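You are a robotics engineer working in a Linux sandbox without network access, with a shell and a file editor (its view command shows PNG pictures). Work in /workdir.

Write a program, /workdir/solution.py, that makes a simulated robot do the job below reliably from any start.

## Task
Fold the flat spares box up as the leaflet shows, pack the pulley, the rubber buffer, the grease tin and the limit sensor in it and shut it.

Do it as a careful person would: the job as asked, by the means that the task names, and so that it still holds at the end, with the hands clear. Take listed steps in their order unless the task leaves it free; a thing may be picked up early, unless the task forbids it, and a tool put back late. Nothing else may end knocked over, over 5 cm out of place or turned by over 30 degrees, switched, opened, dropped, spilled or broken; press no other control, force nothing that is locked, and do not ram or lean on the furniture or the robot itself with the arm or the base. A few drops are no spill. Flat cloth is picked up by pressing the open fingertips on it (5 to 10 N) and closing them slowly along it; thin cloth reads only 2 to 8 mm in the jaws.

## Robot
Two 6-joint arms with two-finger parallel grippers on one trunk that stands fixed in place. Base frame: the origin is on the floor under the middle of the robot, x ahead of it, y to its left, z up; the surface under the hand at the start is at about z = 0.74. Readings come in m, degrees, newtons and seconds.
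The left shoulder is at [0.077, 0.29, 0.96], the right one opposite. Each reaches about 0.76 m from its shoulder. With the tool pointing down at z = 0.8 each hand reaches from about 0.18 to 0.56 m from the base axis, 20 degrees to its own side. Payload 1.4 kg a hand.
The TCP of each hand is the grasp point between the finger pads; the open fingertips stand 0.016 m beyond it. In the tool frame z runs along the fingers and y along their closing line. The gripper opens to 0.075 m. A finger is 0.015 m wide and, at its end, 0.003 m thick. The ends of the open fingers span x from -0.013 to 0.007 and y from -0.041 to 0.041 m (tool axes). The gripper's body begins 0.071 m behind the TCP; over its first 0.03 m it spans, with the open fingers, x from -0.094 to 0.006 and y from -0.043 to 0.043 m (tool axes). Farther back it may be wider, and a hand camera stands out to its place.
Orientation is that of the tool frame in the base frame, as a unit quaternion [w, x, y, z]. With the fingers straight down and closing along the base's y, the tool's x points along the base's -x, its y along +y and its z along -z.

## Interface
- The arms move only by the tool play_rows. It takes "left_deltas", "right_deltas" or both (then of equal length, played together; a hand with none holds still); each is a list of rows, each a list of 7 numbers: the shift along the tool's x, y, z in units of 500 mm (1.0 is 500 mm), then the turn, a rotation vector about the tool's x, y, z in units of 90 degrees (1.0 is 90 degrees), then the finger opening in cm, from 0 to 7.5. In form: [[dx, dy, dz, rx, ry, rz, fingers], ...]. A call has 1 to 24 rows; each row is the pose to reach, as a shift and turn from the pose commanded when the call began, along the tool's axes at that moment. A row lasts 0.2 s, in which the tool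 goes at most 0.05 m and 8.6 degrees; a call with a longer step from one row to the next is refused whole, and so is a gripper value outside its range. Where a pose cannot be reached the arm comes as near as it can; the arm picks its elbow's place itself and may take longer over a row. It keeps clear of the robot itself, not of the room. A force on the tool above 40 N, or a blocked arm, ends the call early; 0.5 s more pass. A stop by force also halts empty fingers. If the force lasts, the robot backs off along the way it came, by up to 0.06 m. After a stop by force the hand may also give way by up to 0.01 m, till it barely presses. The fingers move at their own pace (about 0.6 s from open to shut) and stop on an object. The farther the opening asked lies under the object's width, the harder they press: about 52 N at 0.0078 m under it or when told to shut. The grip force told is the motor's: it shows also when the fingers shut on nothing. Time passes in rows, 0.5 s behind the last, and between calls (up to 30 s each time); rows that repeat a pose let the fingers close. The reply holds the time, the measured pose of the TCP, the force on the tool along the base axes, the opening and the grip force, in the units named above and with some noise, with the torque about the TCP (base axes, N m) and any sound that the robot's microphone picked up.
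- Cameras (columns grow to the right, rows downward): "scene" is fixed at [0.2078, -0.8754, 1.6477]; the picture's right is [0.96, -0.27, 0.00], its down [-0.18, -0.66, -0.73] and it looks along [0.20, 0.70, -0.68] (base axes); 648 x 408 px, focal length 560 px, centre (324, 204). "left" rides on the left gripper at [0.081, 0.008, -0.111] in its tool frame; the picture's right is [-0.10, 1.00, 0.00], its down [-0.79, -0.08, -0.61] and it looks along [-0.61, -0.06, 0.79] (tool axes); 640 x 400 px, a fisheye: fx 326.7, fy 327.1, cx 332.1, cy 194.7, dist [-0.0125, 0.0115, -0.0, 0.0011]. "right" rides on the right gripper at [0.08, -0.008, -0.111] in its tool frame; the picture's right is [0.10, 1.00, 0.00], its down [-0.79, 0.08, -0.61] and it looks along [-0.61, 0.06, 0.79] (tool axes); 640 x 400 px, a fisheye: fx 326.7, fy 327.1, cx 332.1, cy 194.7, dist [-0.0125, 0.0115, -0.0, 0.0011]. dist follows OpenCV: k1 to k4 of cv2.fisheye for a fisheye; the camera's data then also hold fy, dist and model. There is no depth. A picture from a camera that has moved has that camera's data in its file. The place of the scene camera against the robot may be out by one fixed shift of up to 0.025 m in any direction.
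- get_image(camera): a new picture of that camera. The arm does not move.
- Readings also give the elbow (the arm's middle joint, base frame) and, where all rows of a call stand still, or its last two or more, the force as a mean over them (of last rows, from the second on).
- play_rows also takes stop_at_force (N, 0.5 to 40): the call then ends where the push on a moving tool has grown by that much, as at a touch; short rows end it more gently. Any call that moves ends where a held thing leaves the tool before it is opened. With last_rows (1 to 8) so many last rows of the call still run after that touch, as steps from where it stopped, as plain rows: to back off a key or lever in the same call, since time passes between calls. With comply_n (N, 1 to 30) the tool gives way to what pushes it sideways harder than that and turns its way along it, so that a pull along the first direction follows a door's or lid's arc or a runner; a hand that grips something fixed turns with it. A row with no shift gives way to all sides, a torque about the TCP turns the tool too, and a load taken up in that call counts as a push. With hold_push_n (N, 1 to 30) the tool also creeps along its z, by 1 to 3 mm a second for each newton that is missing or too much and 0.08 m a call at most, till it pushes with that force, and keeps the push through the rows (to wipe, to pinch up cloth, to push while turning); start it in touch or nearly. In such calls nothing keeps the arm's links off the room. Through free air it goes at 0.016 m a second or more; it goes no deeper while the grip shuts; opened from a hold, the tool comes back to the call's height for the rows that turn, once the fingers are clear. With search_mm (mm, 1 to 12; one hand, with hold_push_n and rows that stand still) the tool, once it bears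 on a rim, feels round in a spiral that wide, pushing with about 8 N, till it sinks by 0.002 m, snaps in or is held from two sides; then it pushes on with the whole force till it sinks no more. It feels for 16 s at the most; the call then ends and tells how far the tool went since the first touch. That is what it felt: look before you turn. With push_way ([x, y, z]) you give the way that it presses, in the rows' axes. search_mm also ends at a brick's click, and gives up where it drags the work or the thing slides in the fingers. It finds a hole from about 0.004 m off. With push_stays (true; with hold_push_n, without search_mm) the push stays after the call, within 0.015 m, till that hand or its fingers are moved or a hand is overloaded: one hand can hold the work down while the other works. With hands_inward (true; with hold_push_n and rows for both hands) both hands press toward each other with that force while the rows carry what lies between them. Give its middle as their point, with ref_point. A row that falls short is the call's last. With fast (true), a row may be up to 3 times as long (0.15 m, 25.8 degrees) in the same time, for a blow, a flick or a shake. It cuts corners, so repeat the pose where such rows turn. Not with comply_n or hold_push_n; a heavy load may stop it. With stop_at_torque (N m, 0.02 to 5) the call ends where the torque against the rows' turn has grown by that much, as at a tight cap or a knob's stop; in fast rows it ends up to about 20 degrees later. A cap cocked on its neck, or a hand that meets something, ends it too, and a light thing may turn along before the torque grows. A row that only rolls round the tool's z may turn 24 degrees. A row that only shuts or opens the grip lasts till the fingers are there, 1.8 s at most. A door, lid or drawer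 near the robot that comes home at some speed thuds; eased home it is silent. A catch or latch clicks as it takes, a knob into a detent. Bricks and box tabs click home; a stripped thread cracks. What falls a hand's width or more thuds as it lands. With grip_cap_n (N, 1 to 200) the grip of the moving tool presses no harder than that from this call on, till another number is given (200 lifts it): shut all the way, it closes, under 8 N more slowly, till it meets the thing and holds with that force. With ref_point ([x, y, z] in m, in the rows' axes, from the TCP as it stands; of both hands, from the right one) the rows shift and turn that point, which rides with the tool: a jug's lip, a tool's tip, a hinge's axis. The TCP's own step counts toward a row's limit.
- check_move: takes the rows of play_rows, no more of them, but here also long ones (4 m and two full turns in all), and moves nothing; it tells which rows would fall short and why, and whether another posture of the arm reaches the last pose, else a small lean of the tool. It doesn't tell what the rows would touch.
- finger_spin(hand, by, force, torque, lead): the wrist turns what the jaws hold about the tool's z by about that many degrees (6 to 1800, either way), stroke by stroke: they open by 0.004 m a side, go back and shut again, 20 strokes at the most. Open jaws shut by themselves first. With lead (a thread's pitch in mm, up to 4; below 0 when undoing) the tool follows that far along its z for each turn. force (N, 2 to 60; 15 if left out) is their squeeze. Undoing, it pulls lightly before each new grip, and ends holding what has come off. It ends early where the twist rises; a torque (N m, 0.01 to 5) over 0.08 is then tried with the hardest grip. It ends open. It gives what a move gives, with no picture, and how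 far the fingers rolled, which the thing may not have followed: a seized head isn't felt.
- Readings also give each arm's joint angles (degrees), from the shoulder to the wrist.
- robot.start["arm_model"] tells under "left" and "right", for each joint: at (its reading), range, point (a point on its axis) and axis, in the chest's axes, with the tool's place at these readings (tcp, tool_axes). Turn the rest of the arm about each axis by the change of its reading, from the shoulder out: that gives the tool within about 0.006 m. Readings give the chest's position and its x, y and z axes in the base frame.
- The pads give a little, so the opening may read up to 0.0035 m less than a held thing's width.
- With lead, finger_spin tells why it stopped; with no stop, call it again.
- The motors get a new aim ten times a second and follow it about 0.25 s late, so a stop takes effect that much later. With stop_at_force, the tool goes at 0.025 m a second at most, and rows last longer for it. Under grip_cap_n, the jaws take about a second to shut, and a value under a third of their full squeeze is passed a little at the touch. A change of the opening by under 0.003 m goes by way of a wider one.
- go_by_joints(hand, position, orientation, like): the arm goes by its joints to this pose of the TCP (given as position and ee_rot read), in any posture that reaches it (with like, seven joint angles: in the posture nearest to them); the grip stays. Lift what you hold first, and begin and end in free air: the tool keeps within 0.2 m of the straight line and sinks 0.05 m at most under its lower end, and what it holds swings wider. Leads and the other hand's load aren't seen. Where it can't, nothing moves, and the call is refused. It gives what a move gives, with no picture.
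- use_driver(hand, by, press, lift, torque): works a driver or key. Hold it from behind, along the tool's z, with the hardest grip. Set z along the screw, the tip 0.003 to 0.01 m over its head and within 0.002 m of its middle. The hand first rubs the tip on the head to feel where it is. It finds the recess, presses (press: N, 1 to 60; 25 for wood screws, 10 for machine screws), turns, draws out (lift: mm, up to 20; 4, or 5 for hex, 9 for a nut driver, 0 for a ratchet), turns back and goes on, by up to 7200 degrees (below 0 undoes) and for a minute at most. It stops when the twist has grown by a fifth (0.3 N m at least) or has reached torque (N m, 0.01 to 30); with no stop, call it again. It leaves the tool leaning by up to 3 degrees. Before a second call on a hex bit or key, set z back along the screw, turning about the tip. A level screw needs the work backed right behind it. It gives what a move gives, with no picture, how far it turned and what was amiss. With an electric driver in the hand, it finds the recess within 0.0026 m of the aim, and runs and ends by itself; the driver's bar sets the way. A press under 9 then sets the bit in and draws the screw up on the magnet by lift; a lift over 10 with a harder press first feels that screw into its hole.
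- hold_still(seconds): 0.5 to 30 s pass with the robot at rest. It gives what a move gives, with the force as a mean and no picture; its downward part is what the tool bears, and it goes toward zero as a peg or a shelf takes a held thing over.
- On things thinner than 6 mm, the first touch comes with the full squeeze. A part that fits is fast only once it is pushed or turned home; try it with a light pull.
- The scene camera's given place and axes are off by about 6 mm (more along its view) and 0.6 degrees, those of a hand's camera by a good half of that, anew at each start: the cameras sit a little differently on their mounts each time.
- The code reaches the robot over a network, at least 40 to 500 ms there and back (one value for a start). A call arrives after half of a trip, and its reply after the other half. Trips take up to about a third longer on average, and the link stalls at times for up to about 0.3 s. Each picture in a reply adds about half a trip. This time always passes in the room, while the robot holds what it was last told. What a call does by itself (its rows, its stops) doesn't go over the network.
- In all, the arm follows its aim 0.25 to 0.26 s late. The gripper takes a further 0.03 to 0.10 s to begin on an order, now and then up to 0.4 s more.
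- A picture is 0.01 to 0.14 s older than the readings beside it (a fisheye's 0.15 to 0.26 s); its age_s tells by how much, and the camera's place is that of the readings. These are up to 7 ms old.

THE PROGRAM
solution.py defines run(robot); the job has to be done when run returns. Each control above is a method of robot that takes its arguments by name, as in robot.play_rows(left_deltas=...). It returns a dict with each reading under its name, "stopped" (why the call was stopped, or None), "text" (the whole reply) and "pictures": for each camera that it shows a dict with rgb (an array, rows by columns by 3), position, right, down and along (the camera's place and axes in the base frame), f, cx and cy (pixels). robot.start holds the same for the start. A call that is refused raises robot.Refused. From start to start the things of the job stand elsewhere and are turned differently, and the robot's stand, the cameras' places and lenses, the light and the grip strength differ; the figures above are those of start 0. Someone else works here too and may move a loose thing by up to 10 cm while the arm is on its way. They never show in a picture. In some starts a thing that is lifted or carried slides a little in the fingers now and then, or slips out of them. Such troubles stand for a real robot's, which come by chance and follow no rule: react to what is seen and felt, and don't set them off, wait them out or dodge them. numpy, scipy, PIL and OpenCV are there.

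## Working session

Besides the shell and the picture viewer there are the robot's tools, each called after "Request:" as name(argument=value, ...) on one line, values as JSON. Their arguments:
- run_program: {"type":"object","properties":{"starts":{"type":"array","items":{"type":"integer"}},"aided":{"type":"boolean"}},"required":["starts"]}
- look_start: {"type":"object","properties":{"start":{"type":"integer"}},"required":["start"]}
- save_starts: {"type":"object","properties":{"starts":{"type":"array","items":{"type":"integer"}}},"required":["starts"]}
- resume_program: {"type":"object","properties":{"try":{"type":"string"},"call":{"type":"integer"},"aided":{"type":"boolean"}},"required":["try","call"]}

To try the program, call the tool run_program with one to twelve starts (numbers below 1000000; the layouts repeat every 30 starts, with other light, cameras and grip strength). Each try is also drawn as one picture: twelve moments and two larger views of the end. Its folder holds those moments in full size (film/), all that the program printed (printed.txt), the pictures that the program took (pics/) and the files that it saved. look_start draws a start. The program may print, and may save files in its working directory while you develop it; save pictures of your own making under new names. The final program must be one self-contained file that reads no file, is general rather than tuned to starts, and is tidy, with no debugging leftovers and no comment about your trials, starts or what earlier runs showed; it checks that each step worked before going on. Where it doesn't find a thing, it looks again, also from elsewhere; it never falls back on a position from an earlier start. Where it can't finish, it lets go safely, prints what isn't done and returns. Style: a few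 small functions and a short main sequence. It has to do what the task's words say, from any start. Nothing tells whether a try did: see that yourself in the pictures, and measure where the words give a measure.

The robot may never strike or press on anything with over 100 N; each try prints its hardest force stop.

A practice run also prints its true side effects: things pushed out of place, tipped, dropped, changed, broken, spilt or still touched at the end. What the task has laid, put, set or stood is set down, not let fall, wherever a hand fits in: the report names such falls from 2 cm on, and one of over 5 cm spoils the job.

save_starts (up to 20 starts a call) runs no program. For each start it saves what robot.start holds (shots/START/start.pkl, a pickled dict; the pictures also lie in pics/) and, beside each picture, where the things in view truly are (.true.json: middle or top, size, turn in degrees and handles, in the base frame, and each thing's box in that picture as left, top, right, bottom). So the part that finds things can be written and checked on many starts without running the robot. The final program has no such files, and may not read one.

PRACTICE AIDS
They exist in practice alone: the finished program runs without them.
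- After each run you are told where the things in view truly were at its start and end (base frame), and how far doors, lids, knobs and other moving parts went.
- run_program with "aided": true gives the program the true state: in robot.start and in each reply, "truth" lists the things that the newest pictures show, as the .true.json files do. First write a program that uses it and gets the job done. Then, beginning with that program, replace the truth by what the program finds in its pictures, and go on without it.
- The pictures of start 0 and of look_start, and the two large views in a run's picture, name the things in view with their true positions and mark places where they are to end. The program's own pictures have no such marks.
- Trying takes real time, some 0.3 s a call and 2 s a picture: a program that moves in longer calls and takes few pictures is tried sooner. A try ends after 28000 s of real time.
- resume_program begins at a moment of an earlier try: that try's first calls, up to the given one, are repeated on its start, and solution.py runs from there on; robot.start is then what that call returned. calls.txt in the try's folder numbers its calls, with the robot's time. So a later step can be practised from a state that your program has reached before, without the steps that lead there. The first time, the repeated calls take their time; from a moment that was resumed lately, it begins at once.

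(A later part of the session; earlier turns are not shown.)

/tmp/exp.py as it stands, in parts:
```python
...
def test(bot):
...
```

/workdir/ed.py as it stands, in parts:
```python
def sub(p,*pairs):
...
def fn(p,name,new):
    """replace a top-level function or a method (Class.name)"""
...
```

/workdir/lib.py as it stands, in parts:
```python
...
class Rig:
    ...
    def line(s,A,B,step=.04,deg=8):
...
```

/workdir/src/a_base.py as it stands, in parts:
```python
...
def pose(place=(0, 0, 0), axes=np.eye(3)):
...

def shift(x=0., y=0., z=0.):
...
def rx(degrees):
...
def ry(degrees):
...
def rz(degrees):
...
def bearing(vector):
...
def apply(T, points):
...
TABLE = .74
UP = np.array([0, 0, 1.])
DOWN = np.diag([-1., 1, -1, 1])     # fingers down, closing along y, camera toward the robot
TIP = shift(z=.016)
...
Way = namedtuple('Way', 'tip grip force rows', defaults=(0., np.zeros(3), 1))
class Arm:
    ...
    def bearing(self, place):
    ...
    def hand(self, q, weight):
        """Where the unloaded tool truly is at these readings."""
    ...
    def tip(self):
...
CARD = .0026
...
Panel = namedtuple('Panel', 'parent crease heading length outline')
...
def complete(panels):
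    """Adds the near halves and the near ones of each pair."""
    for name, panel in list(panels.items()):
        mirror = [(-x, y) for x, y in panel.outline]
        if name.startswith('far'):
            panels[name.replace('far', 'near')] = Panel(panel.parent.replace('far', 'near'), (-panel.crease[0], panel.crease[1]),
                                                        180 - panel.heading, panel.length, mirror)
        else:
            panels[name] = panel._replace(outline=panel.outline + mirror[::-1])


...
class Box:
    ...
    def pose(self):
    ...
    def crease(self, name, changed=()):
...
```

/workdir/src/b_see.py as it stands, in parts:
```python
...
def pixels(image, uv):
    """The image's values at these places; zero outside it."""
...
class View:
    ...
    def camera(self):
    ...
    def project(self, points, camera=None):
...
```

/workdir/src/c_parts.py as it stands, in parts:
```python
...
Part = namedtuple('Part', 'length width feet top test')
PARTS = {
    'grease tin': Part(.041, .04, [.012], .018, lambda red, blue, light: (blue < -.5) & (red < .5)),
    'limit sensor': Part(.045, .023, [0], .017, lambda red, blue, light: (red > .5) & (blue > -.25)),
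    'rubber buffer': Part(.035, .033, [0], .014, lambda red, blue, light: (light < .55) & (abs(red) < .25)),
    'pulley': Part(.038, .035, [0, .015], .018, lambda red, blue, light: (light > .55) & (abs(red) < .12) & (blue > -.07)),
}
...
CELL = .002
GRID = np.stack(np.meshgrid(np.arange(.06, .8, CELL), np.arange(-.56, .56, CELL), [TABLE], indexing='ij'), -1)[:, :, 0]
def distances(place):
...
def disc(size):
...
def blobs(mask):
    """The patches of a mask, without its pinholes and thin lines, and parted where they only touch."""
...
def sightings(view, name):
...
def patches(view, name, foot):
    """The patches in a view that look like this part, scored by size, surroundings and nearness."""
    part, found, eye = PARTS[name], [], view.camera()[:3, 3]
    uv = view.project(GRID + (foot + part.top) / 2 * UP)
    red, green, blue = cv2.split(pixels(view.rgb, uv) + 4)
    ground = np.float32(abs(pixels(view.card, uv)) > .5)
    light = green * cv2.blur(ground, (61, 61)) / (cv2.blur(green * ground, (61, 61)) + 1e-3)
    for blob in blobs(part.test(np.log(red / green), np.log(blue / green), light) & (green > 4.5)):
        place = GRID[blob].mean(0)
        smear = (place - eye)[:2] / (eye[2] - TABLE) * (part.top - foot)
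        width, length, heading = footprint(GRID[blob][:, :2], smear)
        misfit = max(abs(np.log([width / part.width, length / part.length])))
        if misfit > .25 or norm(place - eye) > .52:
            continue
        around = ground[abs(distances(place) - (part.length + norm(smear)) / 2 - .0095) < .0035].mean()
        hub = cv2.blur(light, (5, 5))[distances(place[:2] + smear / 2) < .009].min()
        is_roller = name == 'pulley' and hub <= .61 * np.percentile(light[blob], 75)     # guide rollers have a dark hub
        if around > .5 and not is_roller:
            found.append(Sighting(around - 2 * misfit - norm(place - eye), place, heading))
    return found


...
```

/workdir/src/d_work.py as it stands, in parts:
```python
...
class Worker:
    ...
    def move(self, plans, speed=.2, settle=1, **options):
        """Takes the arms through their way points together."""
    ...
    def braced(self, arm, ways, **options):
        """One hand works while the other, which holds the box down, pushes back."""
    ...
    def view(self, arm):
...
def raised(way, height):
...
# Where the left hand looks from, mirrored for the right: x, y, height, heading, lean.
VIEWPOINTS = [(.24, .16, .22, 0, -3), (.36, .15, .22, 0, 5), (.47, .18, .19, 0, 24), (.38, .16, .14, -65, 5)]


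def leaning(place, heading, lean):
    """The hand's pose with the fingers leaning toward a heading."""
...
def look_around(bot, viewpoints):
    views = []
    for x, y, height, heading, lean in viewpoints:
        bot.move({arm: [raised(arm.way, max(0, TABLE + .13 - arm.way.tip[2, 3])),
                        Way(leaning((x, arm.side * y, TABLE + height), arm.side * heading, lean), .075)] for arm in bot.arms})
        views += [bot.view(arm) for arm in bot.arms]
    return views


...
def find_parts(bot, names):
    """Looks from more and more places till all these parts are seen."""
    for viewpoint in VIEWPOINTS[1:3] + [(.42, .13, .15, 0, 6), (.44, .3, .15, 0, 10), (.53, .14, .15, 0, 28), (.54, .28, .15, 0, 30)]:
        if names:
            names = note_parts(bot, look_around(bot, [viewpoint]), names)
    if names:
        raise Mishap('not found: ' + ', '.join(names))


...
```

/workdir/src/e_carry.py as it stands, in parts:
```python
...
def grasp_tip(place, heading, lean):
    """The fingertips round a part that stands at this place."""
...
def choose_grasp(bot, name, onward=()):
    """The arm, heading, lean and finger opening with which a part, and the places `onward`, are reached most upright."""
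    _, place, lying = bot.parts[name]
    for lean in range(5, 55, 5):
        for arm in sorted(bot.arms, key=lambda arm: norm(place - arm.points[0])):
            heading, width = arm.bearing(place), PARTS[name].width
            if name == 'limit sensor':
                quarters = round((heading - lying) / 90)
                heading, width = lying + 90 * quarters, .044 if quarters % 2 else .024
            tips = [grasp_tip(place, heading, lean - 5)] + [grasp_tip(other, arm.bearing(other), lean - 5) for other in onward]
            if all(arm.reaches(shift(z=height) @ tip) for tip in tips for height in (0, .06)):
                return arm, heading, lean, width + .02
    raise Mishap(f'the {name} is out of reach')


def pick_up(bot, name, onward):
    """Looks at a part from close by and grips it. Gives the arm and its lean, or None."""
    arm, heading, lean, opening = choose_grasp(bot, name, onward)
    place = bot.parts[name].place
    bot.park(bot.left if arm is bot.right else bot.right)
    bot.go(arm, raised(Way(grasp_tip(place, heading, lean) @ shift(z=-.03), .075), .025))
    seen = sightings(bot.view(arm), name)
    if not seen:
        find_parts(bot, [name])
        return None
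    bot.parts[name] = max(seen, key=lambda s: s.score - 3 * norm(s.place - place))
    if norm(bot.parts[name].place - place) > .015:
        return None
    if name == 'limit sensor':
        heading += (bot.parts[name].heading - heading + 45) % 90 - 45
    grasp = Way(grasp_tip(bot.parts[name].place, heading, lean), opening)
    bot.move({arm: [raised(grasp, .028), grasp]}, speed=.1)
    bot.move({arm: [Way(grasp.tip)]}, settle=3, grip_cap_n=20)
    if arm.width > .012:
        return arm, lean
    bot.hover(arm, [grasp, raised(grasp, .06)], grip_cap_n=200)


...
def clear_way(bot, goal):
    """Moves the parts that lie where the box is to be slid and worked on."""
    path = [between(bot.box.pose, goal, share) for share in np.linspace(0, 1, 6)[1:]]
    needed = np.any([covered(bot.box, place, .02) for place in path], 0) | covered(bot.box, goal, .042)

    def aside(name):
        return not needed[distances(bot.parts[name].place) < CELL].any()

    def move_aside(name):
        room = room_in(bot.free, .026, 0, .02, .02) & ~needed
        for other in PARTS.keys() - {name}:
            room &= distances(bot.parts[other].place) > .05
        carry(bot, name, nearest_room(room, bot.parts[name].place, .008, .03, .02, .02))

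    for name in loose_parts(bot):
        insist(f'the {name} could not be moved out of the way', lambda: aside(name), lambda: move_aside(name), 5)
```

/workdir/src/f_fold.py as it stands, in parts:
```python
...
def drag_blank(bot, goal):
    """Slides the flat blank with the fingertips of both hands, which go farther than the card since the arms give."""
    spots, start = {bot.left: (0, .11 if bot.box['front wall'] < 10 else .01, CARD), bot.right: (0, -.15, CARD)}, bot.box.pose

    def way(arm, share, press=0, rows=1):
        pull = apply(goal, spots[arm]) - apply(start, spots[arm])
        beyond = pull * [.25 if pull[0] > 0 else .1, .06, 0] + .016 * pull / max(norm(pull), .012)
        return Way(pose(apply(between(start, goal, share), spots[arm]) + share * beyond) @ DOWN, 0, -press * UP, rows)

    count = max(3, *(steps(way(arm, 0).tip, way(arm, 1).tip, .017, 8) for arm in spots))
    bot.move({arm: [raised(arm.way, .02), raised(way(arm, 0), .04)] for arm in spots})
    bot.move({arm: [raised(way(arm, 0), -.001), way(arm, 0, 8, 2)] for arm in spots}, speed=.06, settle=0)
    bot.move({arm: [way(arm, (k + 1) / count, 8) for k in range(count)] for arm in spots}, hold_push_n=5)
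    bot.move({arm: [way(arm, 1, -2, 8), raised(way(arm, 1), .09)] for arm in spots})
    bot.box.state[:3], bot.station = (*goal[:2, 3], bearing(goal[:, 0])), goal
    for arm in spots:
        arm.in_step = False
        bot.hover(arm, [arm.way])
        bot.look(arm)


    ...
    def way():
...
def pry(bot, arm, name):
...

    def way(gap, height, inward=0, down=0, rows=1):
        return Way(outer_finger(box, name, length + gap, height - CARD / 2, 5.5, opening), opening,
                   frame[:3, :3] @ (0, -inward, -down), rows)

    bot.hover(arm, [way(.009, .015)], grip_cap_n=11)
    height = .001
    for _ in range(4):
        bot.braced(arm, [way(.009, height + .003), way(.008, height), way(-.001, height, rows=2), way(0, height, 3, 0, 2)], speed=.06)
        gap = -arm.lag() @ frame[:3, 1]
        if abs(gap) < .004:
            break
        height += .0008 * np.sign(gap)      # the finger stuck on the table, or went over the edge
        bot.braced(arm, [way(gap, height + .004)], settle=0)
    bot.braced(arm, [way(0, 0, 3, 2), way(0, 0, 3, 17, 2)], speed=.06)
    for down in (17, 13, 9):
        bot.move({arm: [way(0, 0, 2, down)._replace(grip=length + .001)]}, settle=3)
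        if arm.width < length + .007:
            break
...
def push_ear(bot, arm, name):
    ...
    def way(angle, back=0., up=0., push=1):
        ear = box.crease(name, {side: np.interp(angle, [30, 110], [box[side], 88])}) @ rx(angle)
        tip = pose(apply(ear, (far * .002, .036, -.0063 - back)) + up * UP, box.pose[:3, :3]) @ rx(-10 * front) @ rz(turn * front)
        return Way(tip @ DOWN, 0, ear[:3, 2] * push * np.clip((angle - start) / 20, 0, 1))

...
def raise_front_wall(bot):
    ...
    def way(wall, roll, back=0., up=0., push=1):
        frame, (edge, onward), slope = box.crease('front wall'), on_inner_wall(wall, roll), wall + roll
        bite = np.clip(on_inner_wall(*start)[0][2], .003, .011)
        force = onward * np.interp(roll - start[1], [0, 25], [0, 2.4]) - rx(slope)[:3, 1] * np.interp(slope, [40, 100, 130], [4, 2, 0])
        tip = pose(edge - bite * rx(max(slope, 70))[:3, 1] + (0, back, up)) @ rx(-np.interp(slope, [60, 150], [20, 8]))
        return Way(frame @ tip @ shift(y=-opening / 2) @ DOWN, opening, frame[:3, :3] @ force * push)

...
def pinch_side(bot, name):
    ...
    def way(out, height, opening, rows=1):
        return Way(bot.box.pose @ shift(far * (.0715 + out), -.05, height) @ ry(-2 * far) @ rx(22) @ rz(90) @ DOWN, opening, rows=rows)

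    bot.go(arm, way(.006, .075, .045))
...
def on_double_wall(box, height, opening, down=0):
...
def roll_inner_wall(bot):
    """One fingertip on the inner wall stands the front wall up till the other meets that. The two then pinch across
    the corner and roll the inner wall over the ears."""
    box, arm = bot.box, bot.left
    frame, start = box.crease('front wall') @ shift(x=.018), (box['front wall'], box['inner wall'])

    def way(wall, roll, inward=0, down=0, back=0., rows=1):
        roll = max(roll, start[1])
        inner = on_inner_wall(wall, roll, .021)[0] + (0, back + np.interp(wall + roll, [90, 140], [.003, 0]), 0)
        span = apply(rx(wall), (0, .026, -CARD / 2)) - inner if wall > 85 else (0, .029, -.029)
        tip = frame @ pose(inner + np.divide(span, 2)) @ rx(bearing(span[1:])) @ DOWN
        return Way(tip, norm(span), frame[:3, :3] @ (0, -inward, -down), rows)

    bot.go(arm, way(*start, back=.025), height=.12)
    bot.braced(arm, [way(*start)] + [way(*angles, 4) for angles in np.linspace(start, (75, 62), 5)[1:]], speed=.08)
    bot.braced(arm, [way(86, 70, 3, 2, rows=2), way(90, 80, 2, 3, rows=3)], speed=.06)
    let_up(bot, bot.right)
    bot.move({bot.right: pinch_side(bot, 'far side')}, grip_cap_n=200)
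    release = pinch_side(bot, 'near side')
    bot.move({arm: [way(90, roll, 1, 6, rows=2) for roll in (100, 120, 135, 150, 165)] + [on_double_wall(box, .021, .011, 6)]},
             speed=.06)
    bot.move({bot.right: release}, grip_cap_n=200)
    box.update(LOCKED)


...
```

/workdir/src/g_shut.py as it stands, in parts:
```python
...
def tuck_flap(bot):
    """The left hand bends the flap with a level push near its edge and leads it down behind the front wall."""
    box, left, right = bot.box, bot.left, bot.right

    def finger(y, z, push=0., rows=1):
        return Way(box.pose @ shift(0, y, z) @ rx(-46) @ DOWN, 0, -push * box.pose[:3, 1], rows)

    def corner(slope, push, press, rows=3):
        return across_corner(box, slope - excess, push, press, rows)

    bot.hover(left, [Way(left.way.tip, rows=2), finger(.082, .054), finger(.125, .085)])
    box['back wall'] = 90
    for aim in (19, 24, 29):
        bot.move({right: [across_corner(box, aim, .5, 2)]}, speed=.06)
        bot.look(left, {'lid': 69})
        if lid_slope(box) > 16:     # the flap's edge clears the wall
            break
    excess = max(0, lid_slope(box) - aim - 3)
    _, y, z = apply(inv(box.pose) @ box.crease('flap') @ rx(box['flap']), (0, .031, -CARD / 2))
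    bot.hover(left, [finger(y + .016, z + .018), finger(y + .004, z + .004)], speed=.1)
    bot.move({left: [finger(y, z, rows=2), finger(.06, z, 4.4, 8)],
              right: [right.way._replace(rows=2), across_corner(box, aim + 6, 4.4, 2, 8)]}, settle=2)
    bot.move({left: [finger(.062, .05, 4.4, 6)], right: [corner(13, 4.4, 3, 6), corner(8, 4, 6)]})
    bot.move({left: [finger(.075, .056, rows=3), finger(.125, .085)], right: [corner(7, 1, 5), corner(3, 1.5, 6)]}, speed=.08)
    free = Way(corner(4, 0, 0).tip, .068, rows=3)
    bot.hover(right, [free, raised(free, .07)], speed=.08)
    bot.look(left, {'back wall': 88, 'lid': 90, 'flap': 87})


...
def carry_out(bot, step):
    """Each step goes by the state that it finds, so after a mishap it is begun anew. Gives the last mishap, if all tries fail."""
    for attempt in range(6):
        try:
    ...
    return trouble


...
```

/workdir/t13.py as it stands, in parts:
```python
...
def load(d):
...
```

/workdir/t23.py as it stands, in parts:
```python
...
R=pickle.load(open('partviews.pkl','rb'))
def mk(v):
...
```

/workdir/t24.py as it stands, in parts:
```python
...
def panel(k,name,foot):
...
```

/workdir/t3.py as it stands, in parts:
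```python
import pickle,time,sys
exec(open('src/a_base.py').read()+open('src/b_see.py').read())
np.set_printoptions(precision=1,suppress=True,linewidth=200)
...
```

View /workdir/v/a.png

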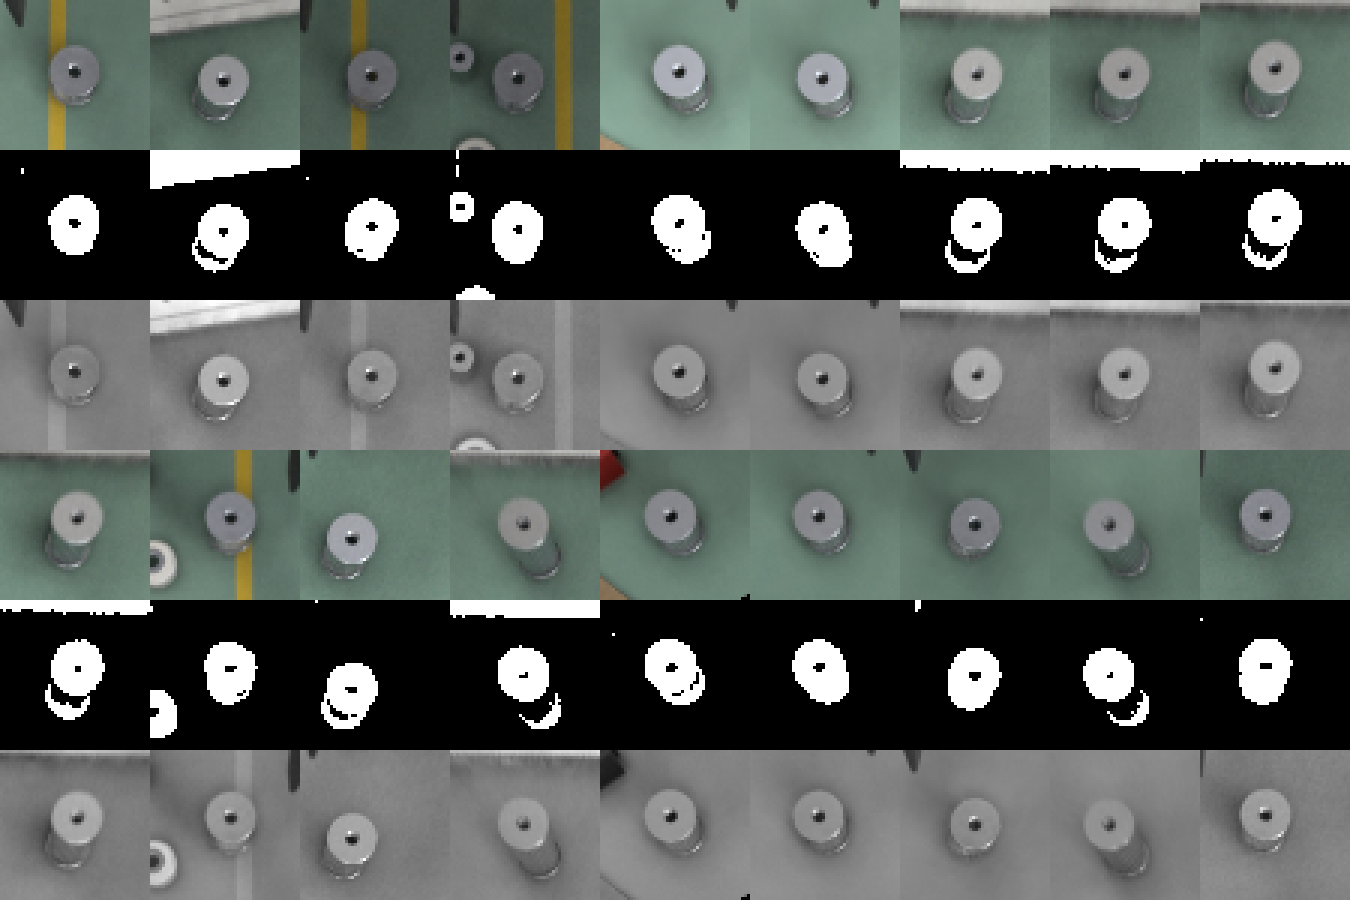

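View /workdir/v/b.png

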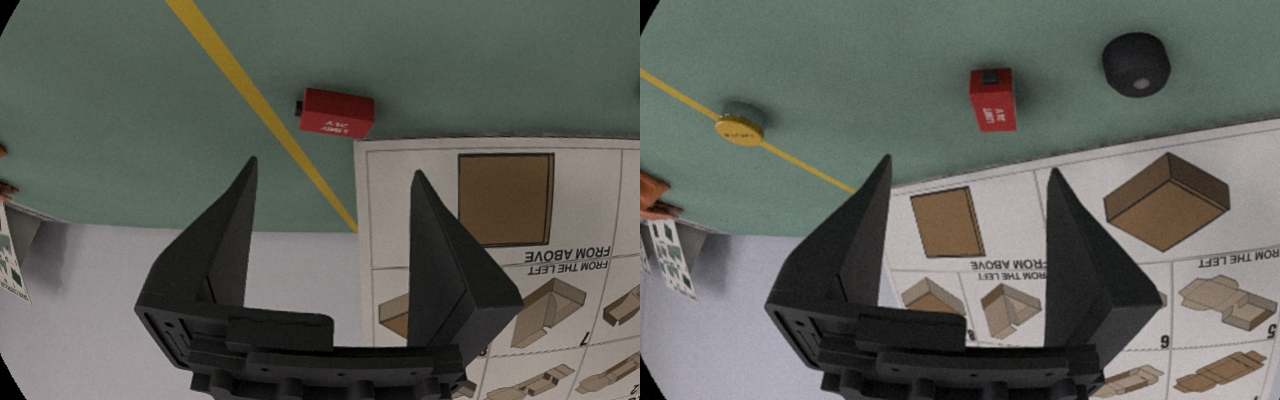

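```bash
cd /workdir; cp -r src old/src_run100; cat > /tmp/x.py <<'E'
from ed import *
fn('c_parts.py','footprint','''
def footprint(cells, smear):
    """Width, length and heading of the thing that covers these cells when its height smears it along a vector."""
    hull = cv2.convexHull(np.float32((cells - cells.mean(0)) * 1000))
    area, shape = cv2.intersectConvexConvex(hull, hull + np.float32(smear * 900))
    if area < 50:
        return .001, .001, 0
    m = cv2.moments(shape)
    spans, directions = np.linalg.eigh(np.array([[m['mu20'], m['mu11']], [m['mu11'], m['mu02']]]) / m['m00'])
    return *(.004 * np.sqrt(spans) + CELL / 2), bearing(directions[:, 1])
''')
E
PYTHONPATH=. python3 /tmp/x.py; cat > t25.py <<'E'
from t23 import *
def dims(k):
    v=R[k]; view,t=mk(v); tip=(view.arm.hand(view.q,view.weight)@TIP)[:3,3]; out=[]
    for name,part in PARTS.items():
        T=v['truth'].get(name)
        if T is None: continue
        true=np.array(T['centre'][:2])+v['gauge'][:2]; close=v['tag']=='pick_up' and norm(true-tip[:2])<.045
        if v['tag']=='pick_up' and not close: continue
        for foot in part.feet:
            eye = view.camera()[:3, 3]
            uv = view.project(GRID + (foot + part.top) / 2 * UP)
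            red, green, blue = cv2.split(pixels(view.rgb, uv) + 4)
            ground = np.float32(abs(pixels(view.card, uv)) > .5)
            light = green * cv2.blur(ground, (61, 61)) / (cv2.blur(green * ground, (61, 61)) + 1e-3)
            m=part.test(np.log(red / green), np.log(blue / green), light) & (green > 4.5)
            for blob in blobs(m):
                place = GRID[blob].mean(0)
                if norm(place[:2]-true)>.025 or norm(place-eye)>.52: continue
                smear = (place - eye)[:2] / (eye[2] - TABLE) * (part.top - foot)
                w,l,h=footprint(GRID[blob][:, :2], smear)
                out.append((name,foot,close,k,w*1000,l*1000,(h-T['yaw']+45)%90-45,norm(smear)*1000,(place[:2]-true)@smear/norm(smear)*1000))
    return out
if __name__=='__main__':
    cv2.setNumThreads(1)
    K=[k for k,v in enumerate(R) if v['tag']=='pick_up' or k%4==0]
    with Pool(2) as p: res=sum(p.map(dims,K,20),[])
    for name,part in PARTS.items():
        for foot in part.feet:
            for close in (True,False):
                A=np.array([r[4:] for r in res if r[:3]==(name,foot,close)])
                print(name,foot,close,len(A),*[f'{n}{np.percentile(A[:,i],[0,5,50,95,100])}' for i,n in enumerate(['w','l','h','smear','off']) if n!='h' or 'sensor' in name])
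E
python3 t25.py
```

```text
grease tin 0.012 True 75 w[12.1 38.1 39.  39.9 43.5] l[16.3 38.9 40.  40.6 43.8] smear[ 3.   3.2  4.8  9.4 10.3] off[-11.2  -7.8   1.6  12.2  16.7]
grease tin 0.012 False 141 w[14.3 29.1 38.4 42.7 44.7] l[18.2 37.3 39.5 44.2 52.8] smear[ 2.5  3.5  6.3  9.2 11.4] off[-9.3 -5.1  1.1  9.1 13.4]
limit sensor 0 True 62 w[21.  21.7 23.6 25.2 27.3] l[32.8 35.6 41.8 43.8 44.3] h[-6.8 -4.3  0.9  7.9 17.3] smear[ 8.9  9.  13.2 24.5 26.1] off[-7.5 -5.3  2.5 10.9 18.8]
limit sensor 0 False 128 w[ 1.  11.5 22.1 24.5 26. ] l[ 1.  20.9 39.8 42.3 42.8] h[-44.7 -29.7   0.3  18.3  41.4] smear[ 7.2  9.  17.4 26.3 29.9] off[-12.   -7.    2.   12.8  17.3]
rubber buffer 0 True 61 w[31.2 31.6 32.4 33.2 33.4] l[32.6 32.8 33.6 37.4 40.4] smear[ 6.8  7.5 10.3 17.9 23.2] off[-9.8 -6.1  2.7  7.8 14.3]
rubber buffer 0 False 126 w[ 1.  11.9 31.1 32.2 32.7] l[ 1.  15.9 32.6 35.7 36.3] smear[ 5.3  7.1 13.7 22.1 23.5] off[-10.5  -8.9  -0.    5.6   9.8]
pulley 0 True 65 w[14.1 15.4 33.7 34.8 35.3] l[24.8 27.7 35.5 38.4 41.3] smear[ 8.8  9.1 12.2 25.9 28.4] off[-13.7  -6.8   2.6  13.5  19.6]
pulley 0 False 121 w[ 1.  12.5 32.5 35.  36.9] l[ 1.  21.3 36.5 40.6 72.6] smear[ 4.9  9.1 15.7 25.3 30.3] off[-23.4  -7.2   3.2  11.3  14.8]
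pulley 0.015 True 65 w[31.6 32.4 34.3 35.2 35.6] l[33.5 35.1 43.  50.5 52.1] smear[1.4 1.5 1.9 4.  4.4] off[-20.1 -14.4  -3.6   3.8   7.3]
pulley 0.015 False 121 w[13.5 21.  34.6 36.8 42.6] l[16.4 32.  46.  52.8 72.3] smear[0.8 1.6 2.6 3.9 4.9] off[-24.7 -12.3  -3.1   2.9   6.5]
```

```bash
cd /workdir; cat > /tmp/x.py <<'E'
from ed import *
sub('c_parts.py',"'grease tin': Part(.041, .04,","'grease tin': Part(.04, .039,","'limit sensor': Part(.045, .023,","'limit sensor': Part(.04, .023,",
"'rubber buffer': Part(.035, .033,","'rubber buffer': Part(.034, .032,","'pulley': Part(.038, .035, [0, .015]","'pulley': Part(.036, .034, [0, .007, .015]")
E
PYTHONPATH=. python3 /tmp/x.py; sed -i 's/\*B\[:25\]/*B[-12:]/' t23.py; time python3 t23.py all | sed 's/np.float64//g'
```

```text
grease tin close 74 missed [] mean [0.1 0.7] sd [4.9 5.4] max [15.1 16.1]
   far 929 seen 519
   false
      2
      (498, '090_start9', [((0.69), [0.471, -0.018])], None)
      (1004, '098_start8', [((0.76), [0.523, -0.092])], None)
limit sensor close 62 missed [] mean [2.4 0.4] sd [5.6 6.5] max [15.1 17.5]
   far 931 seen 432
   false
      0
rubber buffer close 61 missed [] mean [1. 1.] sd [3.9 6.2] max [12.8 19.5]
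   far 932 seen 431
   false
      36
      (476, '090_start4', [((0.15), [0.427, 0.032])], (0.43))
      (581, '091_start21', [((-0.02), [0.431, -0.036])], (0.45))
      (593, '091_start21', [((0.15), [0.436, -0.026])], (0.47))
      (755, '098_start30', [((-0.05), [0.412, -0.07])], None)
      (757, '098_start30', [((0.35), [0.408, -0.073])], (0.44))
      (798, '098_start32', [((0.33), [0.4, -0.082])], None)
      (822, '098_start32', [((0.35), [0.405, -0.082])], None)
      (1081, '100_start37', [((0.18), [0.401, -0.079])], (0.42))
      (1084, '100_start37', [((-0.32), [0.405, -0.074])], (0.32))
      (1086, '100_start37', [((0.27), [0.403, -0.075])], (0.42))
      (1091, '100_start37', [((0.34), [0.403, -0.08])], (0.42))
      (1121, '100_start42', [((0.17), [0.401, -0.075])], None)
pulley close 65 missed [] mean [ 0.8 -0.2] sd [4.1 4.7] max [ 9.7 12.6]
   far 930 seen 397
   false
      21
      (662, '091_start29', [((0.03), [0.441, 0.271])], None)
      (754, '098_start30', [((0.15), [0.39, 0.291])], None)
      (774, '098_start31', [((0.08), [0.494, 0.274])], (0.48))
      (786, '098_start32', [((-0.07), [0.396, 0.277])], (-0.16))
      (1039, '100_start30', [((0.18), [0.392, 0.293])], None)
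      (1052, '100_start32', [((-0.03), [0.399, 0.276])], (0.08))
      (1058, '100_start32', [((-0.15), [0.551, 0.287])], (0.55))
      (1067, '100_start36', [((0.12), [0.505, 0.317])], (0.72))
      (1071, '100_start36', [((-0.29), [0.496, 0.309])], (0.77))
      (1072, '100_start37', [((0.38), [0.447, 0.383])], None)
      (1090, '100_start37', [((-0.25), [0.768, 0.209])], (0.35))
      (1149, '100_start44', [((-0.19), [0.401, 0.289])], (0.74))
real	2m9.769s
user	3m26.864s
sys	0m25.903s
```

```bash
cd /workdir; cat > t26.py <<'E'
from t23 import *
def feats(k):
    v=R[k]; view,t=mk(v); out=[]; name='pulley'; part=PARTS[name]; T=v['truth'].get(name)
    true=np.array(T['centre'][:2])+v['gauge'][:2] if T else np.array([9,9])
    for foot in part.feet:
        eye = view.camera()[:3, 3]
        uv = view.project(GRID + (foot + part.top) / 2 * UP)
        rgb=pixels(view.rgb, uv); red, green, blue = cv2.split(rgb + 4)
        ground = np.float32(abs(pixels(view.card, uv)) > .5)
        light = green * cv2.blur(ground, (61, 61)) / (cv2.blur(green * ground, (61, 61)) + 1e-3)
        m=part.test(np.log(red / green), np.log(blue / green), light) & (green > 4.5)
        for blob in blobs(m):
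            place = GRID[blob].mean(0)
            smear = (place - eye)[:2] / (eye[2] - TABLE) * (part.top - foot)
            width, length, heading = footprint(GRID[blob][:, :2], smear)
            misfit = max(abs(np.log([width / part.width, length / part.length])))
            if misfit > .25 or norm(place - eye) > .52: continue
            around = ground[abs(distances(place) - (part.length + norm(smear)) / 2 - .0095) < .0035].mean()
            if around<=.5: continue
            bl=cv2.blur(light, (5, 5)); p75=np.percentile(light[blob], 75)
            hub = bl[distances(place[:2] + smear / 2) < .009].min()/p75
            inner=bl[cv2.erode(np.uint8(blob),disc(9))>0].min()/p75
            c=((place[:2]-GRID[0,0,:2])/CELL).astype(int)
            crop=cv2.getRectSubPix(np.uint8(np.clip(rgb,0,255)),(40,40),(float(c[1]),float(c[0])))[::-1,::-1,::-1]
            out.append(dict(k=k,foot=foot,good=norm(place[:2]-true)<.025,hub=hub,inner=inner,p75=p75,p90=np.percentile(light[blob], 90),misfit=misfit,around=around,d=norm(place-eye),crop=crop,w=width,l=length,blue=np.median(np.log(blue/green)[blob]),red=np.median(np.log(red/green)[blob]),close=v['tag']=='pick_up'))
    return out
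if __name__=='__main__':
    cv2.setNumThreads(1)
    with Pool(2) as p: res=sum(p.map(feats,range(len(R)),20),[])
    pickle.dump(res,open('pf.pkl','wb'))
E
python3 t26.py; cat > t27.py <<'E'
import pickle,numpy as np,cv2
res=pickle.load(open('pf.pkl','rb'))
np.set_printoptions(precision=2,suppress=True,linewidth=200)
for g in (True,False):
    A=[r for r in res if r['good']==g]; print(g,len(A))
    for f in ('hub','inner','p75','p90','blue','red','around'): print('  ',f,np.percentile([r[f] for r in A],[0,1,5,25,50,75,95,99,100]))
B=[r for r in res if not r['good'] and r['hub']>.61]
ims=[]
for r in B:
    im=cv2.resize(r['crop'],None,fx=3,fy=3); cv2.putText(im,f"{r['hub']:.2f} {r['inner']:.2f}",(2,12),0,.4,(0,0,255)); cv2.putText(im,f"{r['p75']:.2f} f{r['foot']}",(2,115),0,.4,(0,0,255)); ims.append(im)
while len(ims)%10: ims.append(ims[0]*0)
cv2.imwrite('v/a.png',np.vstack([np.hstack(ims[i:i+10]) for i in range(0,len(ims),10)]))
E
python3 t27.py
```

```text
True 1141
   hub [0.49 0.58 0.63 0.67 0.71 0.78 0.86 0.9  0.96]
   inner [0.47 0.49 0.53 0.6  0.65 0.7  0.84 0.89 0.94]
   p75 [0.83 0.94 1.07 1.17 1.22 1.29 2.11 3.17 3.48]
   p90 [0.88 0.96 1.09 1.19 1.24 1.31 2.19 3.36 3.65]
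   blue [-0.03 -0.02 -0.01  0.01  0.03  0.04  0.04  0.05  0.05]
   red [-0.06 -0.05 -0.04 -0.02 -0.02 -0.01 -0.    0.01  0.04]
   around [0.52 0.59 0.66 0.83 0.98 1.   1.   1.   1.  ]
False 933
   hub [0.37 0.39 0.4  0.44 0.47 0.5  0.56 0.69 0.89]
   inner [0.37 0.39 0.4  0.44 0.47 0.5  0.56 0.64 0.89]
   p75 [0.98 1.31 1.35 1.38 1.42 1.46 1.53 1.58 1.6 ]
   p90 [1.   1.38 1.41 1.44 1.48 1.52 1.58 1.62 1.64]
   blue [-0.04 -0.04 -0.04 -0.03 -0.03 -0.03 -0.03 -0.02 -0.01]
   red [-0.03 -0.01 -0.01 -0.   -0.    0.    0.    0.01  0.01]
   around [0.52 0.64 0.68 0.99 1.   1.   1.   1.   1.  ]
```

View /workdir/v/a.png

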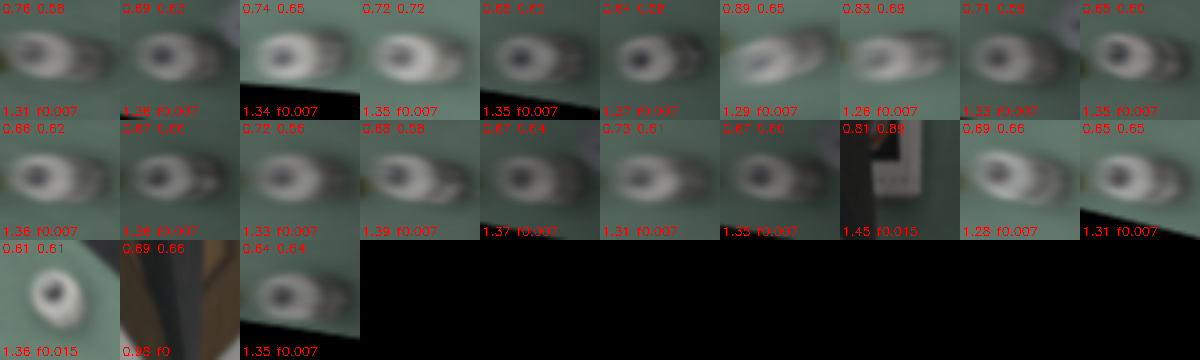

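```bash
cd /workdir; cat > t27.py <<'E'
import pickle,numpy as np,cv2
res=pickle.load(open('pf.pkl','rb'))
im=np.full((600,900,3),255,np.uint8)
for r in res:
    cv2.circle(im,(int((r['blue']-r['red']+.08)*4500),int((r['hub']-.3)*850)),4 if r['close'] else 2,(0,160,0) if r['good'] else (0,0,255),1)
for x in (-.05,0,.05,.1): cv2.putText(im,str(x),(int((x+.08)*4500),12),0,.4,0); cv2.line(im,(int((x+.08)*4500),0),(int((x+.08)*4500),600),(200,200,200))
for y in (.4,.5,.6,.7,.8,.9): cv2.putText(im,str(y),(0,int((y-.3)*850)),0,.4,0); cv2.line(im,(0,int((y-.3)*850)),(900,int((y-.3)*850)),(200,200,200))
cv2.imwrite('v/a.png',im)
for w in (0,2,3,4,5):
  for th in np.arange(.58,.72,.02):
    s=np.array([r['hub']+w*(r['blue']-r['red'])>th for r in res]); g=np.array([r['good'] for r in res]); c=np.array([r['close'] for r in res])
    print(w,round(th,2),'missed',(g&~s).sum(),'close missed',(g&~s&c).sum(),'false',(~g&s).sum(),end=' | ')
  print()
E
python3 t27.py
```

```text
0 0.58 missed 15 close missed 0 false 30 | 0 0.6 missed 27 close missed 1 false 24 | 0 0.62 missed 41 close missed 8 false 22 | 0 0.64 missed 93 close missed 30 false 21 | 0 0.66 missed 203 close missed 86 false 17 | 0 0.68 missed 343 close missed 156 false 13 | 0 0.7 missed 475 close missed 196 false 9 | 0 0.72 missed 604 close missed 221 false 8 | 
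2 0.58 missed 6 close missed 0 false 21 | 2 0.6 missed 7 close missed 0 false 18 | 2 0.62 missed 15 close missed 0 false 16 | 2 0.64 missed 27 close missed 1 false 13 | 2 0.66 missed 35 close missed 8 false 11 | 2 0.68 missed 53 close missed 23 false 6 | 2 0.7 missed 74 close missed 37 false 5 | 2 0.72 missed 110 close missed 54 false 4 | 
3 0.58 missed 6 close missed 0 false 18 | 3 0.6 missed 6 close missed 0 false 16 | 3 0.62 missed 8 close missed 0 false 13 | 3 0.64 missed 18 close missed 2 false 12 | 3 0.66 missed 33 close missed 7 false 6 | 3 0.68 missed 45 close missed 18 false 4 | 3 0.7 missed 60 close missed 32 false 3 | 3 0.72 missed 77 close missed 39 false 3 | 
4 0.58 missed 4 close missed 0 false 16 | 4 0.6 missed 6 close missed 0 false 13 | 4 0.62 missed 7 close missed 1 false 12 | 4 0.64 missed 14 close missed 3 false 7 | 4 0.66 missed 25 close missed 7 false 4 | 4 0.68 missed 42 close missed 18 false 3 | 4 0.7 missed 57 close missed 30 false 3 | 4 0.72 missed 64 close missed 35 false 3 | 
5 0.58 missed 2 close missed 0 false 14 | 5 0.6 missed 6 close missed 1 false 11 | 5 0.62 missed 8 close missed 2 false 6 | 5 0.64 missed 11 close missed 4 false 3 | 5 0.66 missed 20 close missed 7 false 3 | 5 0.68 missed 34 close missed 16 false 3 | 5 0.7 missed 54 close missed 29 false 3 | 5 0.72 missed 60 close missed 33 false 3 | 
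```

View /workdir/v/a.png

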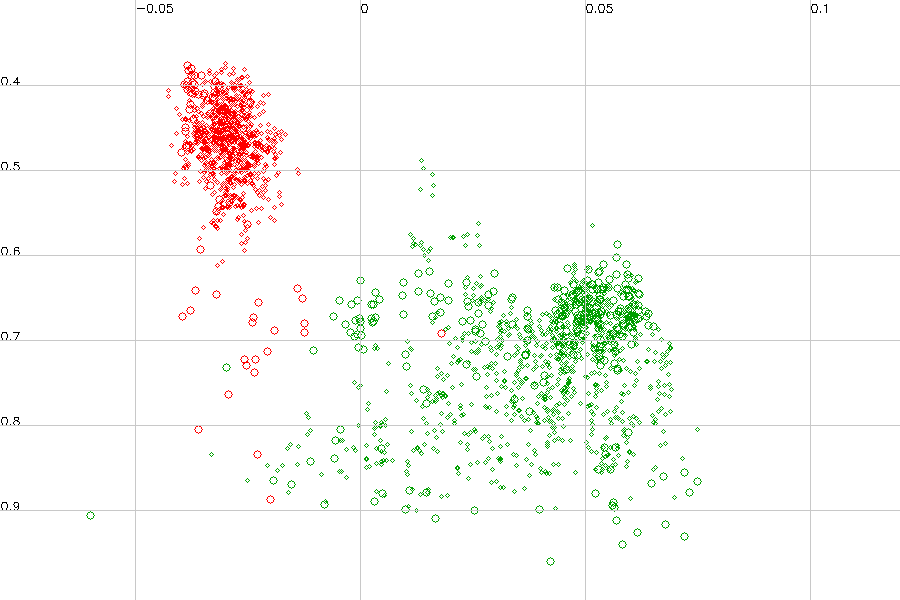

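```bash
cd /workdir; cat > /tmp/x.py <<'E'
from ed import *
sub('c_parts.py','''        hub = cv2.blur(light, (5, 5))[distances(place[:2] + smear / 2) < .009].min()
        is_roller = name == 'pulley' and hub <= .61 * np.percentile(light[blob], 75)     # guide rollers have a dark hub
        if around > .5 and not is_roller:
''','''        hub = cv2.blur(light, (5, 5))[distances(place[:2] + smear / 2) < .009].min() / np.percentile(light[blob], 75)
        tint = np.median(np.log(blue / red)[blob])
        is_roller = name == 'pulley' and hub + 8 * tint < .59       # guide rollers are a warmer white, with a dark hub
        if around > .5 and not is_roller:
''')
sub('e_carry.py','''    seen = sightings(bot.view(arm), name)
''','''    seen = [s for s in sightings(bot.view(arm), name) if norm(s.place - place) < .06]
''','''            tips = [grasp_tip(place, heading, lean - 5)] + [grasp_tip(other, arm.bearing(other), lean - 5) for other in onward]
''','''            stances = [(place, heading)] + [(other, arm.bearing(other)) for other in onward]
            tips = [grasp_tip(*stance, lean - 5) for stance in stances]
''',"move_aside(name), 5)\n\n","move_aside(name), 5)\n")
sub('a_base.py','''            panels[name.replace('far', 'near')] = Panel(panel.parent.replace('far', 'near'), (-panel.crease[0], panel.crease[1]),
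                                                        180 - panel.heading, panel.length, mirror)
''','''            parent, (x, y) = panel.parent.replace('far', 'near'), panel.crease
            panels[name.replace('far', 'near')] = Panel(parent, (-x, y), 180 - panel.heading, panel.length, mirror)
''')
sub('d_work.py','''    for viewpoint in VIEWPOINTS[1:3] + [(.42, .13, .15, 0, 6), (.44, .3, .15, 0, 10), (.53, .14, .15, 0, 28), (.54, .28, .15, 0, 30)]:
''','''    for viewpoint in VIEWPOINTS[1:3] + CLOSER_VIEWPOINTS:
''','''(.38, .16, .14, -65, 5)]
''','''(.38, .16, .14, -65, 5)]
CLOSER_VIEWPOINTS = [(.42, .13, .15, 0, 6), (.44, .3, .15, 0, 10), (.53, .14, .15, 0, 28), (.54, .28, .15, 0, 30)]
''','''        bot.move({arm: [raised(arm.way, max(0, TABLE + .13 - arm.way.tip[2, 3])),
                        Way(leaning((x, arm.side * y, TABLE + height), arm.side * heading, lean), .075)] for arm in bot.arms})
''','''        tips = {arm: leaning((x, arm.side * y, TABLE + height), arm.side * heading, lean) for arm in bot.arms}
        bot.move({arm: [raised(arm.way, max(0, TABLE + .13 - arm.way.tip[2, 3])), Way(tips[arm], .075)] for arm in tips})
''')
sub('f_fold.py','''    spots, start = {bot.left: (0, .11 if bot.box['front wall'] < 10 else .01, CARD), bot.right: (0, -.15, CARD)}, bot.box.pose
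''','''    start = bot.box.pose
    spots = {bot.left: (0, .11 if bot.box['front wall'] < 10 else .01, CARD), bot.right: (0, -.15, CARD)}
''','''        bot.braced(arm, [way(.009, height + .003), way(.008, height), way(-.001, height, rows=2), way(0, height, 3, 0, 2)], speed=.06)
''','''        bot.braced(arm, [way(.009, height + .003), way(.008, height), way(-.001, height, rows=2), way(0, height, 3, 0, 2)],
                   speed=.06)
''','''        tip = pose(apply(ear, (far * .002, .036, -.0063 - back)) + up * UP, box.pose[:3, :3]) @ rx(-10 * front) @ rz(turn * front)
''','''        place = apply(ear, (far * .002, .036, -.0063 - back)) + up * UP
        tip = pose(place, box.pose[:3, :3]) @ rx(-10 * front) @ rz(turn * front)
''','''        force = onward * np.interp(roll - start[1], [0, 25], [0, 2.4]) - rx(slope)[:3, 1] * np.interp(slope, [40, 100, 130], [4, 2, 0])
''','''        inward = -rx(slope)[:3, 1] * np.interp(slope, [40, 100, 130], [4, 2, 0])
        force = inward + onward * np.interp(roll - start[1], [0, 25], [0, 2.4])
''','''        return Way(bot.box.pose @ shift(far * (.0715 + out), -.05, height) @ ry(-2 * far) @ rx(22) @ rz(90) @ DOWN, opening, rows=rows)
''','''        tip = bot.box.pose @ shift(far * (.0715 + out), -.05, height) @ ry(-2 * far) @ rx(22) @ rz(90)
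        return Way(tip @ DOWN, opening, rows=rows)
''','''    bot.move({arm: [way(90, roll, 1, 6, rows=2) for roll in (100, 120, 135, 150, 165)] + [on_double_wall(box, .021, .011, 6)]},
             speed=.06)
''','''    ways = [way(90, roll, 1, 6, rows=2) for roll in (100, 120, 135, 150, 165)]
    bot.move({arm: ways + [on_double_wall(box, .021, .011, 6)]}, speed=.06)
''')
sub('g_shut.py','''    bot.move({left: [finger(.075, .056, rows=3), finger(.125, .085)], right: [corner(7, 1, 5), corner(3, 1.5, 6)]}, speed=.08)
''','''    bot.move({left: [finger(.075, .056, rows=3), finger(.125, .085)], right: [corner(7, 1, 5), corner(3, 1.5, 6)]},
             speed=.08)
''','''    """Each step goes by the state that it finds, so after a mishap it is begun anew. Gives the last mishap, if all tries fail."""
''','''    """A step goes by the state that it finds, so after a mishap it is begun anew. Gives the mishap that outlasts this."""
''')
E
PYTHONPATH=. python3 /tmp/x.py; time python3 t23.py all pulley | sed 's/np.float64//g'; ./mk.sh; awk 'length>124{print FNR": "length}' solution.py
```

```text
pulley close 65 missed [(318, '089_start13')] mean [ 0.9 -0.2] sd [4.1 4.7] max [ 9.7 12.6]
   far 930 seen 408
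   false
      10
      (335, '089_start2', [((0.21), [0.398, 0.28])], (0.1))
      (377, '089_start4', [((-0.28), [0.338, 0.379]), ((0.11), [0.413, 0.378])], (0.21))
      (396, '090_start14', [((-0.06), [0.398, 0.281])], (0.73))
      (409, '090_start14', [((0.26), [0.399, 0.275])], (0.53))
      (428, '090_start16', [((0.06), [0.331, 0.312]), ((0.0), [0.403, 0.311])], None)
      (441, '090_start2', [((0.21), [0.396, 0.28])], (-0.04))
      (1039, '100_start30', [((0.18), [0.392, 0.293])], None)
      (1067, '100_start36', [((0.12), [0.505, 0.317])], (0.72))
      (1071, '100_start36', [((-0.29), [0.496, 0.309])], (0.77))
      (1090, '100_start37', [((-0.25), [0.768, 0.209])], (0.35))
537: 125
589: 129
768: 125
1346: 125
real	1m29.201s
user	2m18.549s
sys	0m15.823s
```

```bash
cd /workdir; python3 - <<'E'
import pickle,numpy as np,cv2
res=pickle.load(open('pf.pkl','rb')); ims=[]
for r in res:
    if r['k'] in (318,335,377,396,409,428,441,1039,1067,1071) and (r['k']==318 or not r['good'] and r['hub']>.55):
        print(r['k'],r['foot'],r['good'],*[f"{f}={r[f]:.3f}" for f in ('hub','inner','p75','blue','red','misfit','d')])
        ims.append(cv2.resize(r['crop'],None,fx=2,fy=2))
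cv2.imwrite('v/a.png',np.hstack(ims))
E
```

```text
318 0.015 True hub=0.733 inner=0.733 p75=1.236 blue=-0.016 red=0.014 misfit=0.074 d=0.194
335 0.007 False hub=0.689 inner=0.628 p75=1.359 blue=-0.030 red=-0.011 misfit=0.106 d=0.473
377 0.007 False hub=0.738 inner=0.649 p75=1.341 blue=-0.038 red=-0.014 misfit=0.214 d=0.517
377 0.007 False hub=0.724 inner=0.724 p75=1.350 blue=-0.036 red=-0.011 misfit=0.183 d=0.515
396 0.007 False hub=0.680 inner=0.625 p75=1.346 blue=-0.025 red=-0.013 misfit=0.159 d=0.448
409 0.007 False hub=0.639 inner=0.584 p75=1.368 blue=-0.028 red=-0.014 misfit=0.166 d=0.405
428 0.007 False hub=0.887 inner=0.652 p75=1.293 blue=-0.038 red=-0.018 misfit=0.203 d=0.497
428 0.007 False hub=0.835 inner=0.695 p75=1.256 blue=-0.039 red=-0.017 misfit=0.235 d=0.482
441 0.007 False hub=0.714 inner=0.587 p75=1.326 blue=-0.030 red=-0.009 misfit=0.093 d=0.475
1039 0.007 False hub=0.730 inner=0.614 p75=1.310 blue=-0.033 red=-0.008 misfit=0.183 d=0.437
1067 0.007 False hub=0.691 inner=0.663 p75=1.284 blue=-0.028 red=-0.016 misfit=0.162 d=0.515
1071 0.007 False hub=0.651 inner=0.650 p75=1.307 blue=-0.025 red=-0.013 misfit=0.232 d=0.501
```

View /workdir/v/a.png

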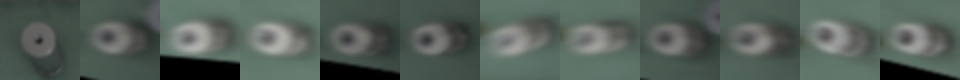

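```bash
cd /workdir; python3 - <<'E'
import pickle,numpy as np
res=pickle.load(open('pf.pkl','rb'))
g=np.array([r['good'] for r in res]); d=np.array([r['d'] for r in res]); hub=np.array([r['hub'] for r in res]); t=np.array([r['blue']-r['red'] for r in res]); c=d<.25
for w in (2,3,4,5):
  for a,b in ((.45,.45),(.42,.5),(.45,.4),(.5,.3),(.4,.6)):
    m=hub+w*t-a-b*d; s=m>0
    print(w,a,b,'missed',(g&~s).sum(),'false',(~g&s).sum(),'close margins',m[g&c].min().round(3),m[~g&c].max().round(3) if (~g&c).any() else None,(~g&c).sum())
E
```

```text
2 0.45 0.45 missed 15 false 11 close margins 0.075 -0.093 59
2 0.42 0.5 missed 10 false 11 close margins 0.093 -0.073 59
2 0.45 0.4 missed 7 false 14 close margins 0.086 -0.084 59
2 0.5 0.3 missed 12 false 14 close margins 0.06 -0.115 59
2 0.4 0.6 missed 19 false 7 close margins 0.09 -0.072 59
3 0.45 0.45 missed 9 false 7 close margins 0.075 -0.121 59
3 0.42 0.5 missed 7 false 7 close margins 0.093 -0.101 59
3 0.45 0.4 missed 6 false 10 close margins 0.086 -0.112 59
3 0.5 0.3 missed 7 false 10 close margins 0.06 -0.143 59
3 0.4 0.6 missed 13 false 5 close margins 0.09 -0.1 59
4 0.45 0.45 missed 7 false 5 close margins 0.075 -0.15 59
4 0.42 0.5 missed 6 false 5 close margins 0.093 -0.129 59
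4 0.45 0.4 missed 6 false 8 close margins 0.086 -0.14 59
4 0.5 0.3 missed 6 false 5 close margins 0.056 -0.171 59
4 0.4 0.6 missed 9 false 4 close margins 0.09 -0.128 59
5 0.45 0.45 missed 8 false 4 close margins 0.047 -0.178 59
5 0.42 0.5 missed 8 false 4 close margins 0.067 -0.157 59
5 0.45 0.4 missed 6 false 4 close margins 0.057 -0.168 59
5 0.5 0.3 missed 7 false 4 close margins 0.026 -0.199 59
5 0.4 0.6 missed 8 false 4 close margins 0.068 -0.156 59
```

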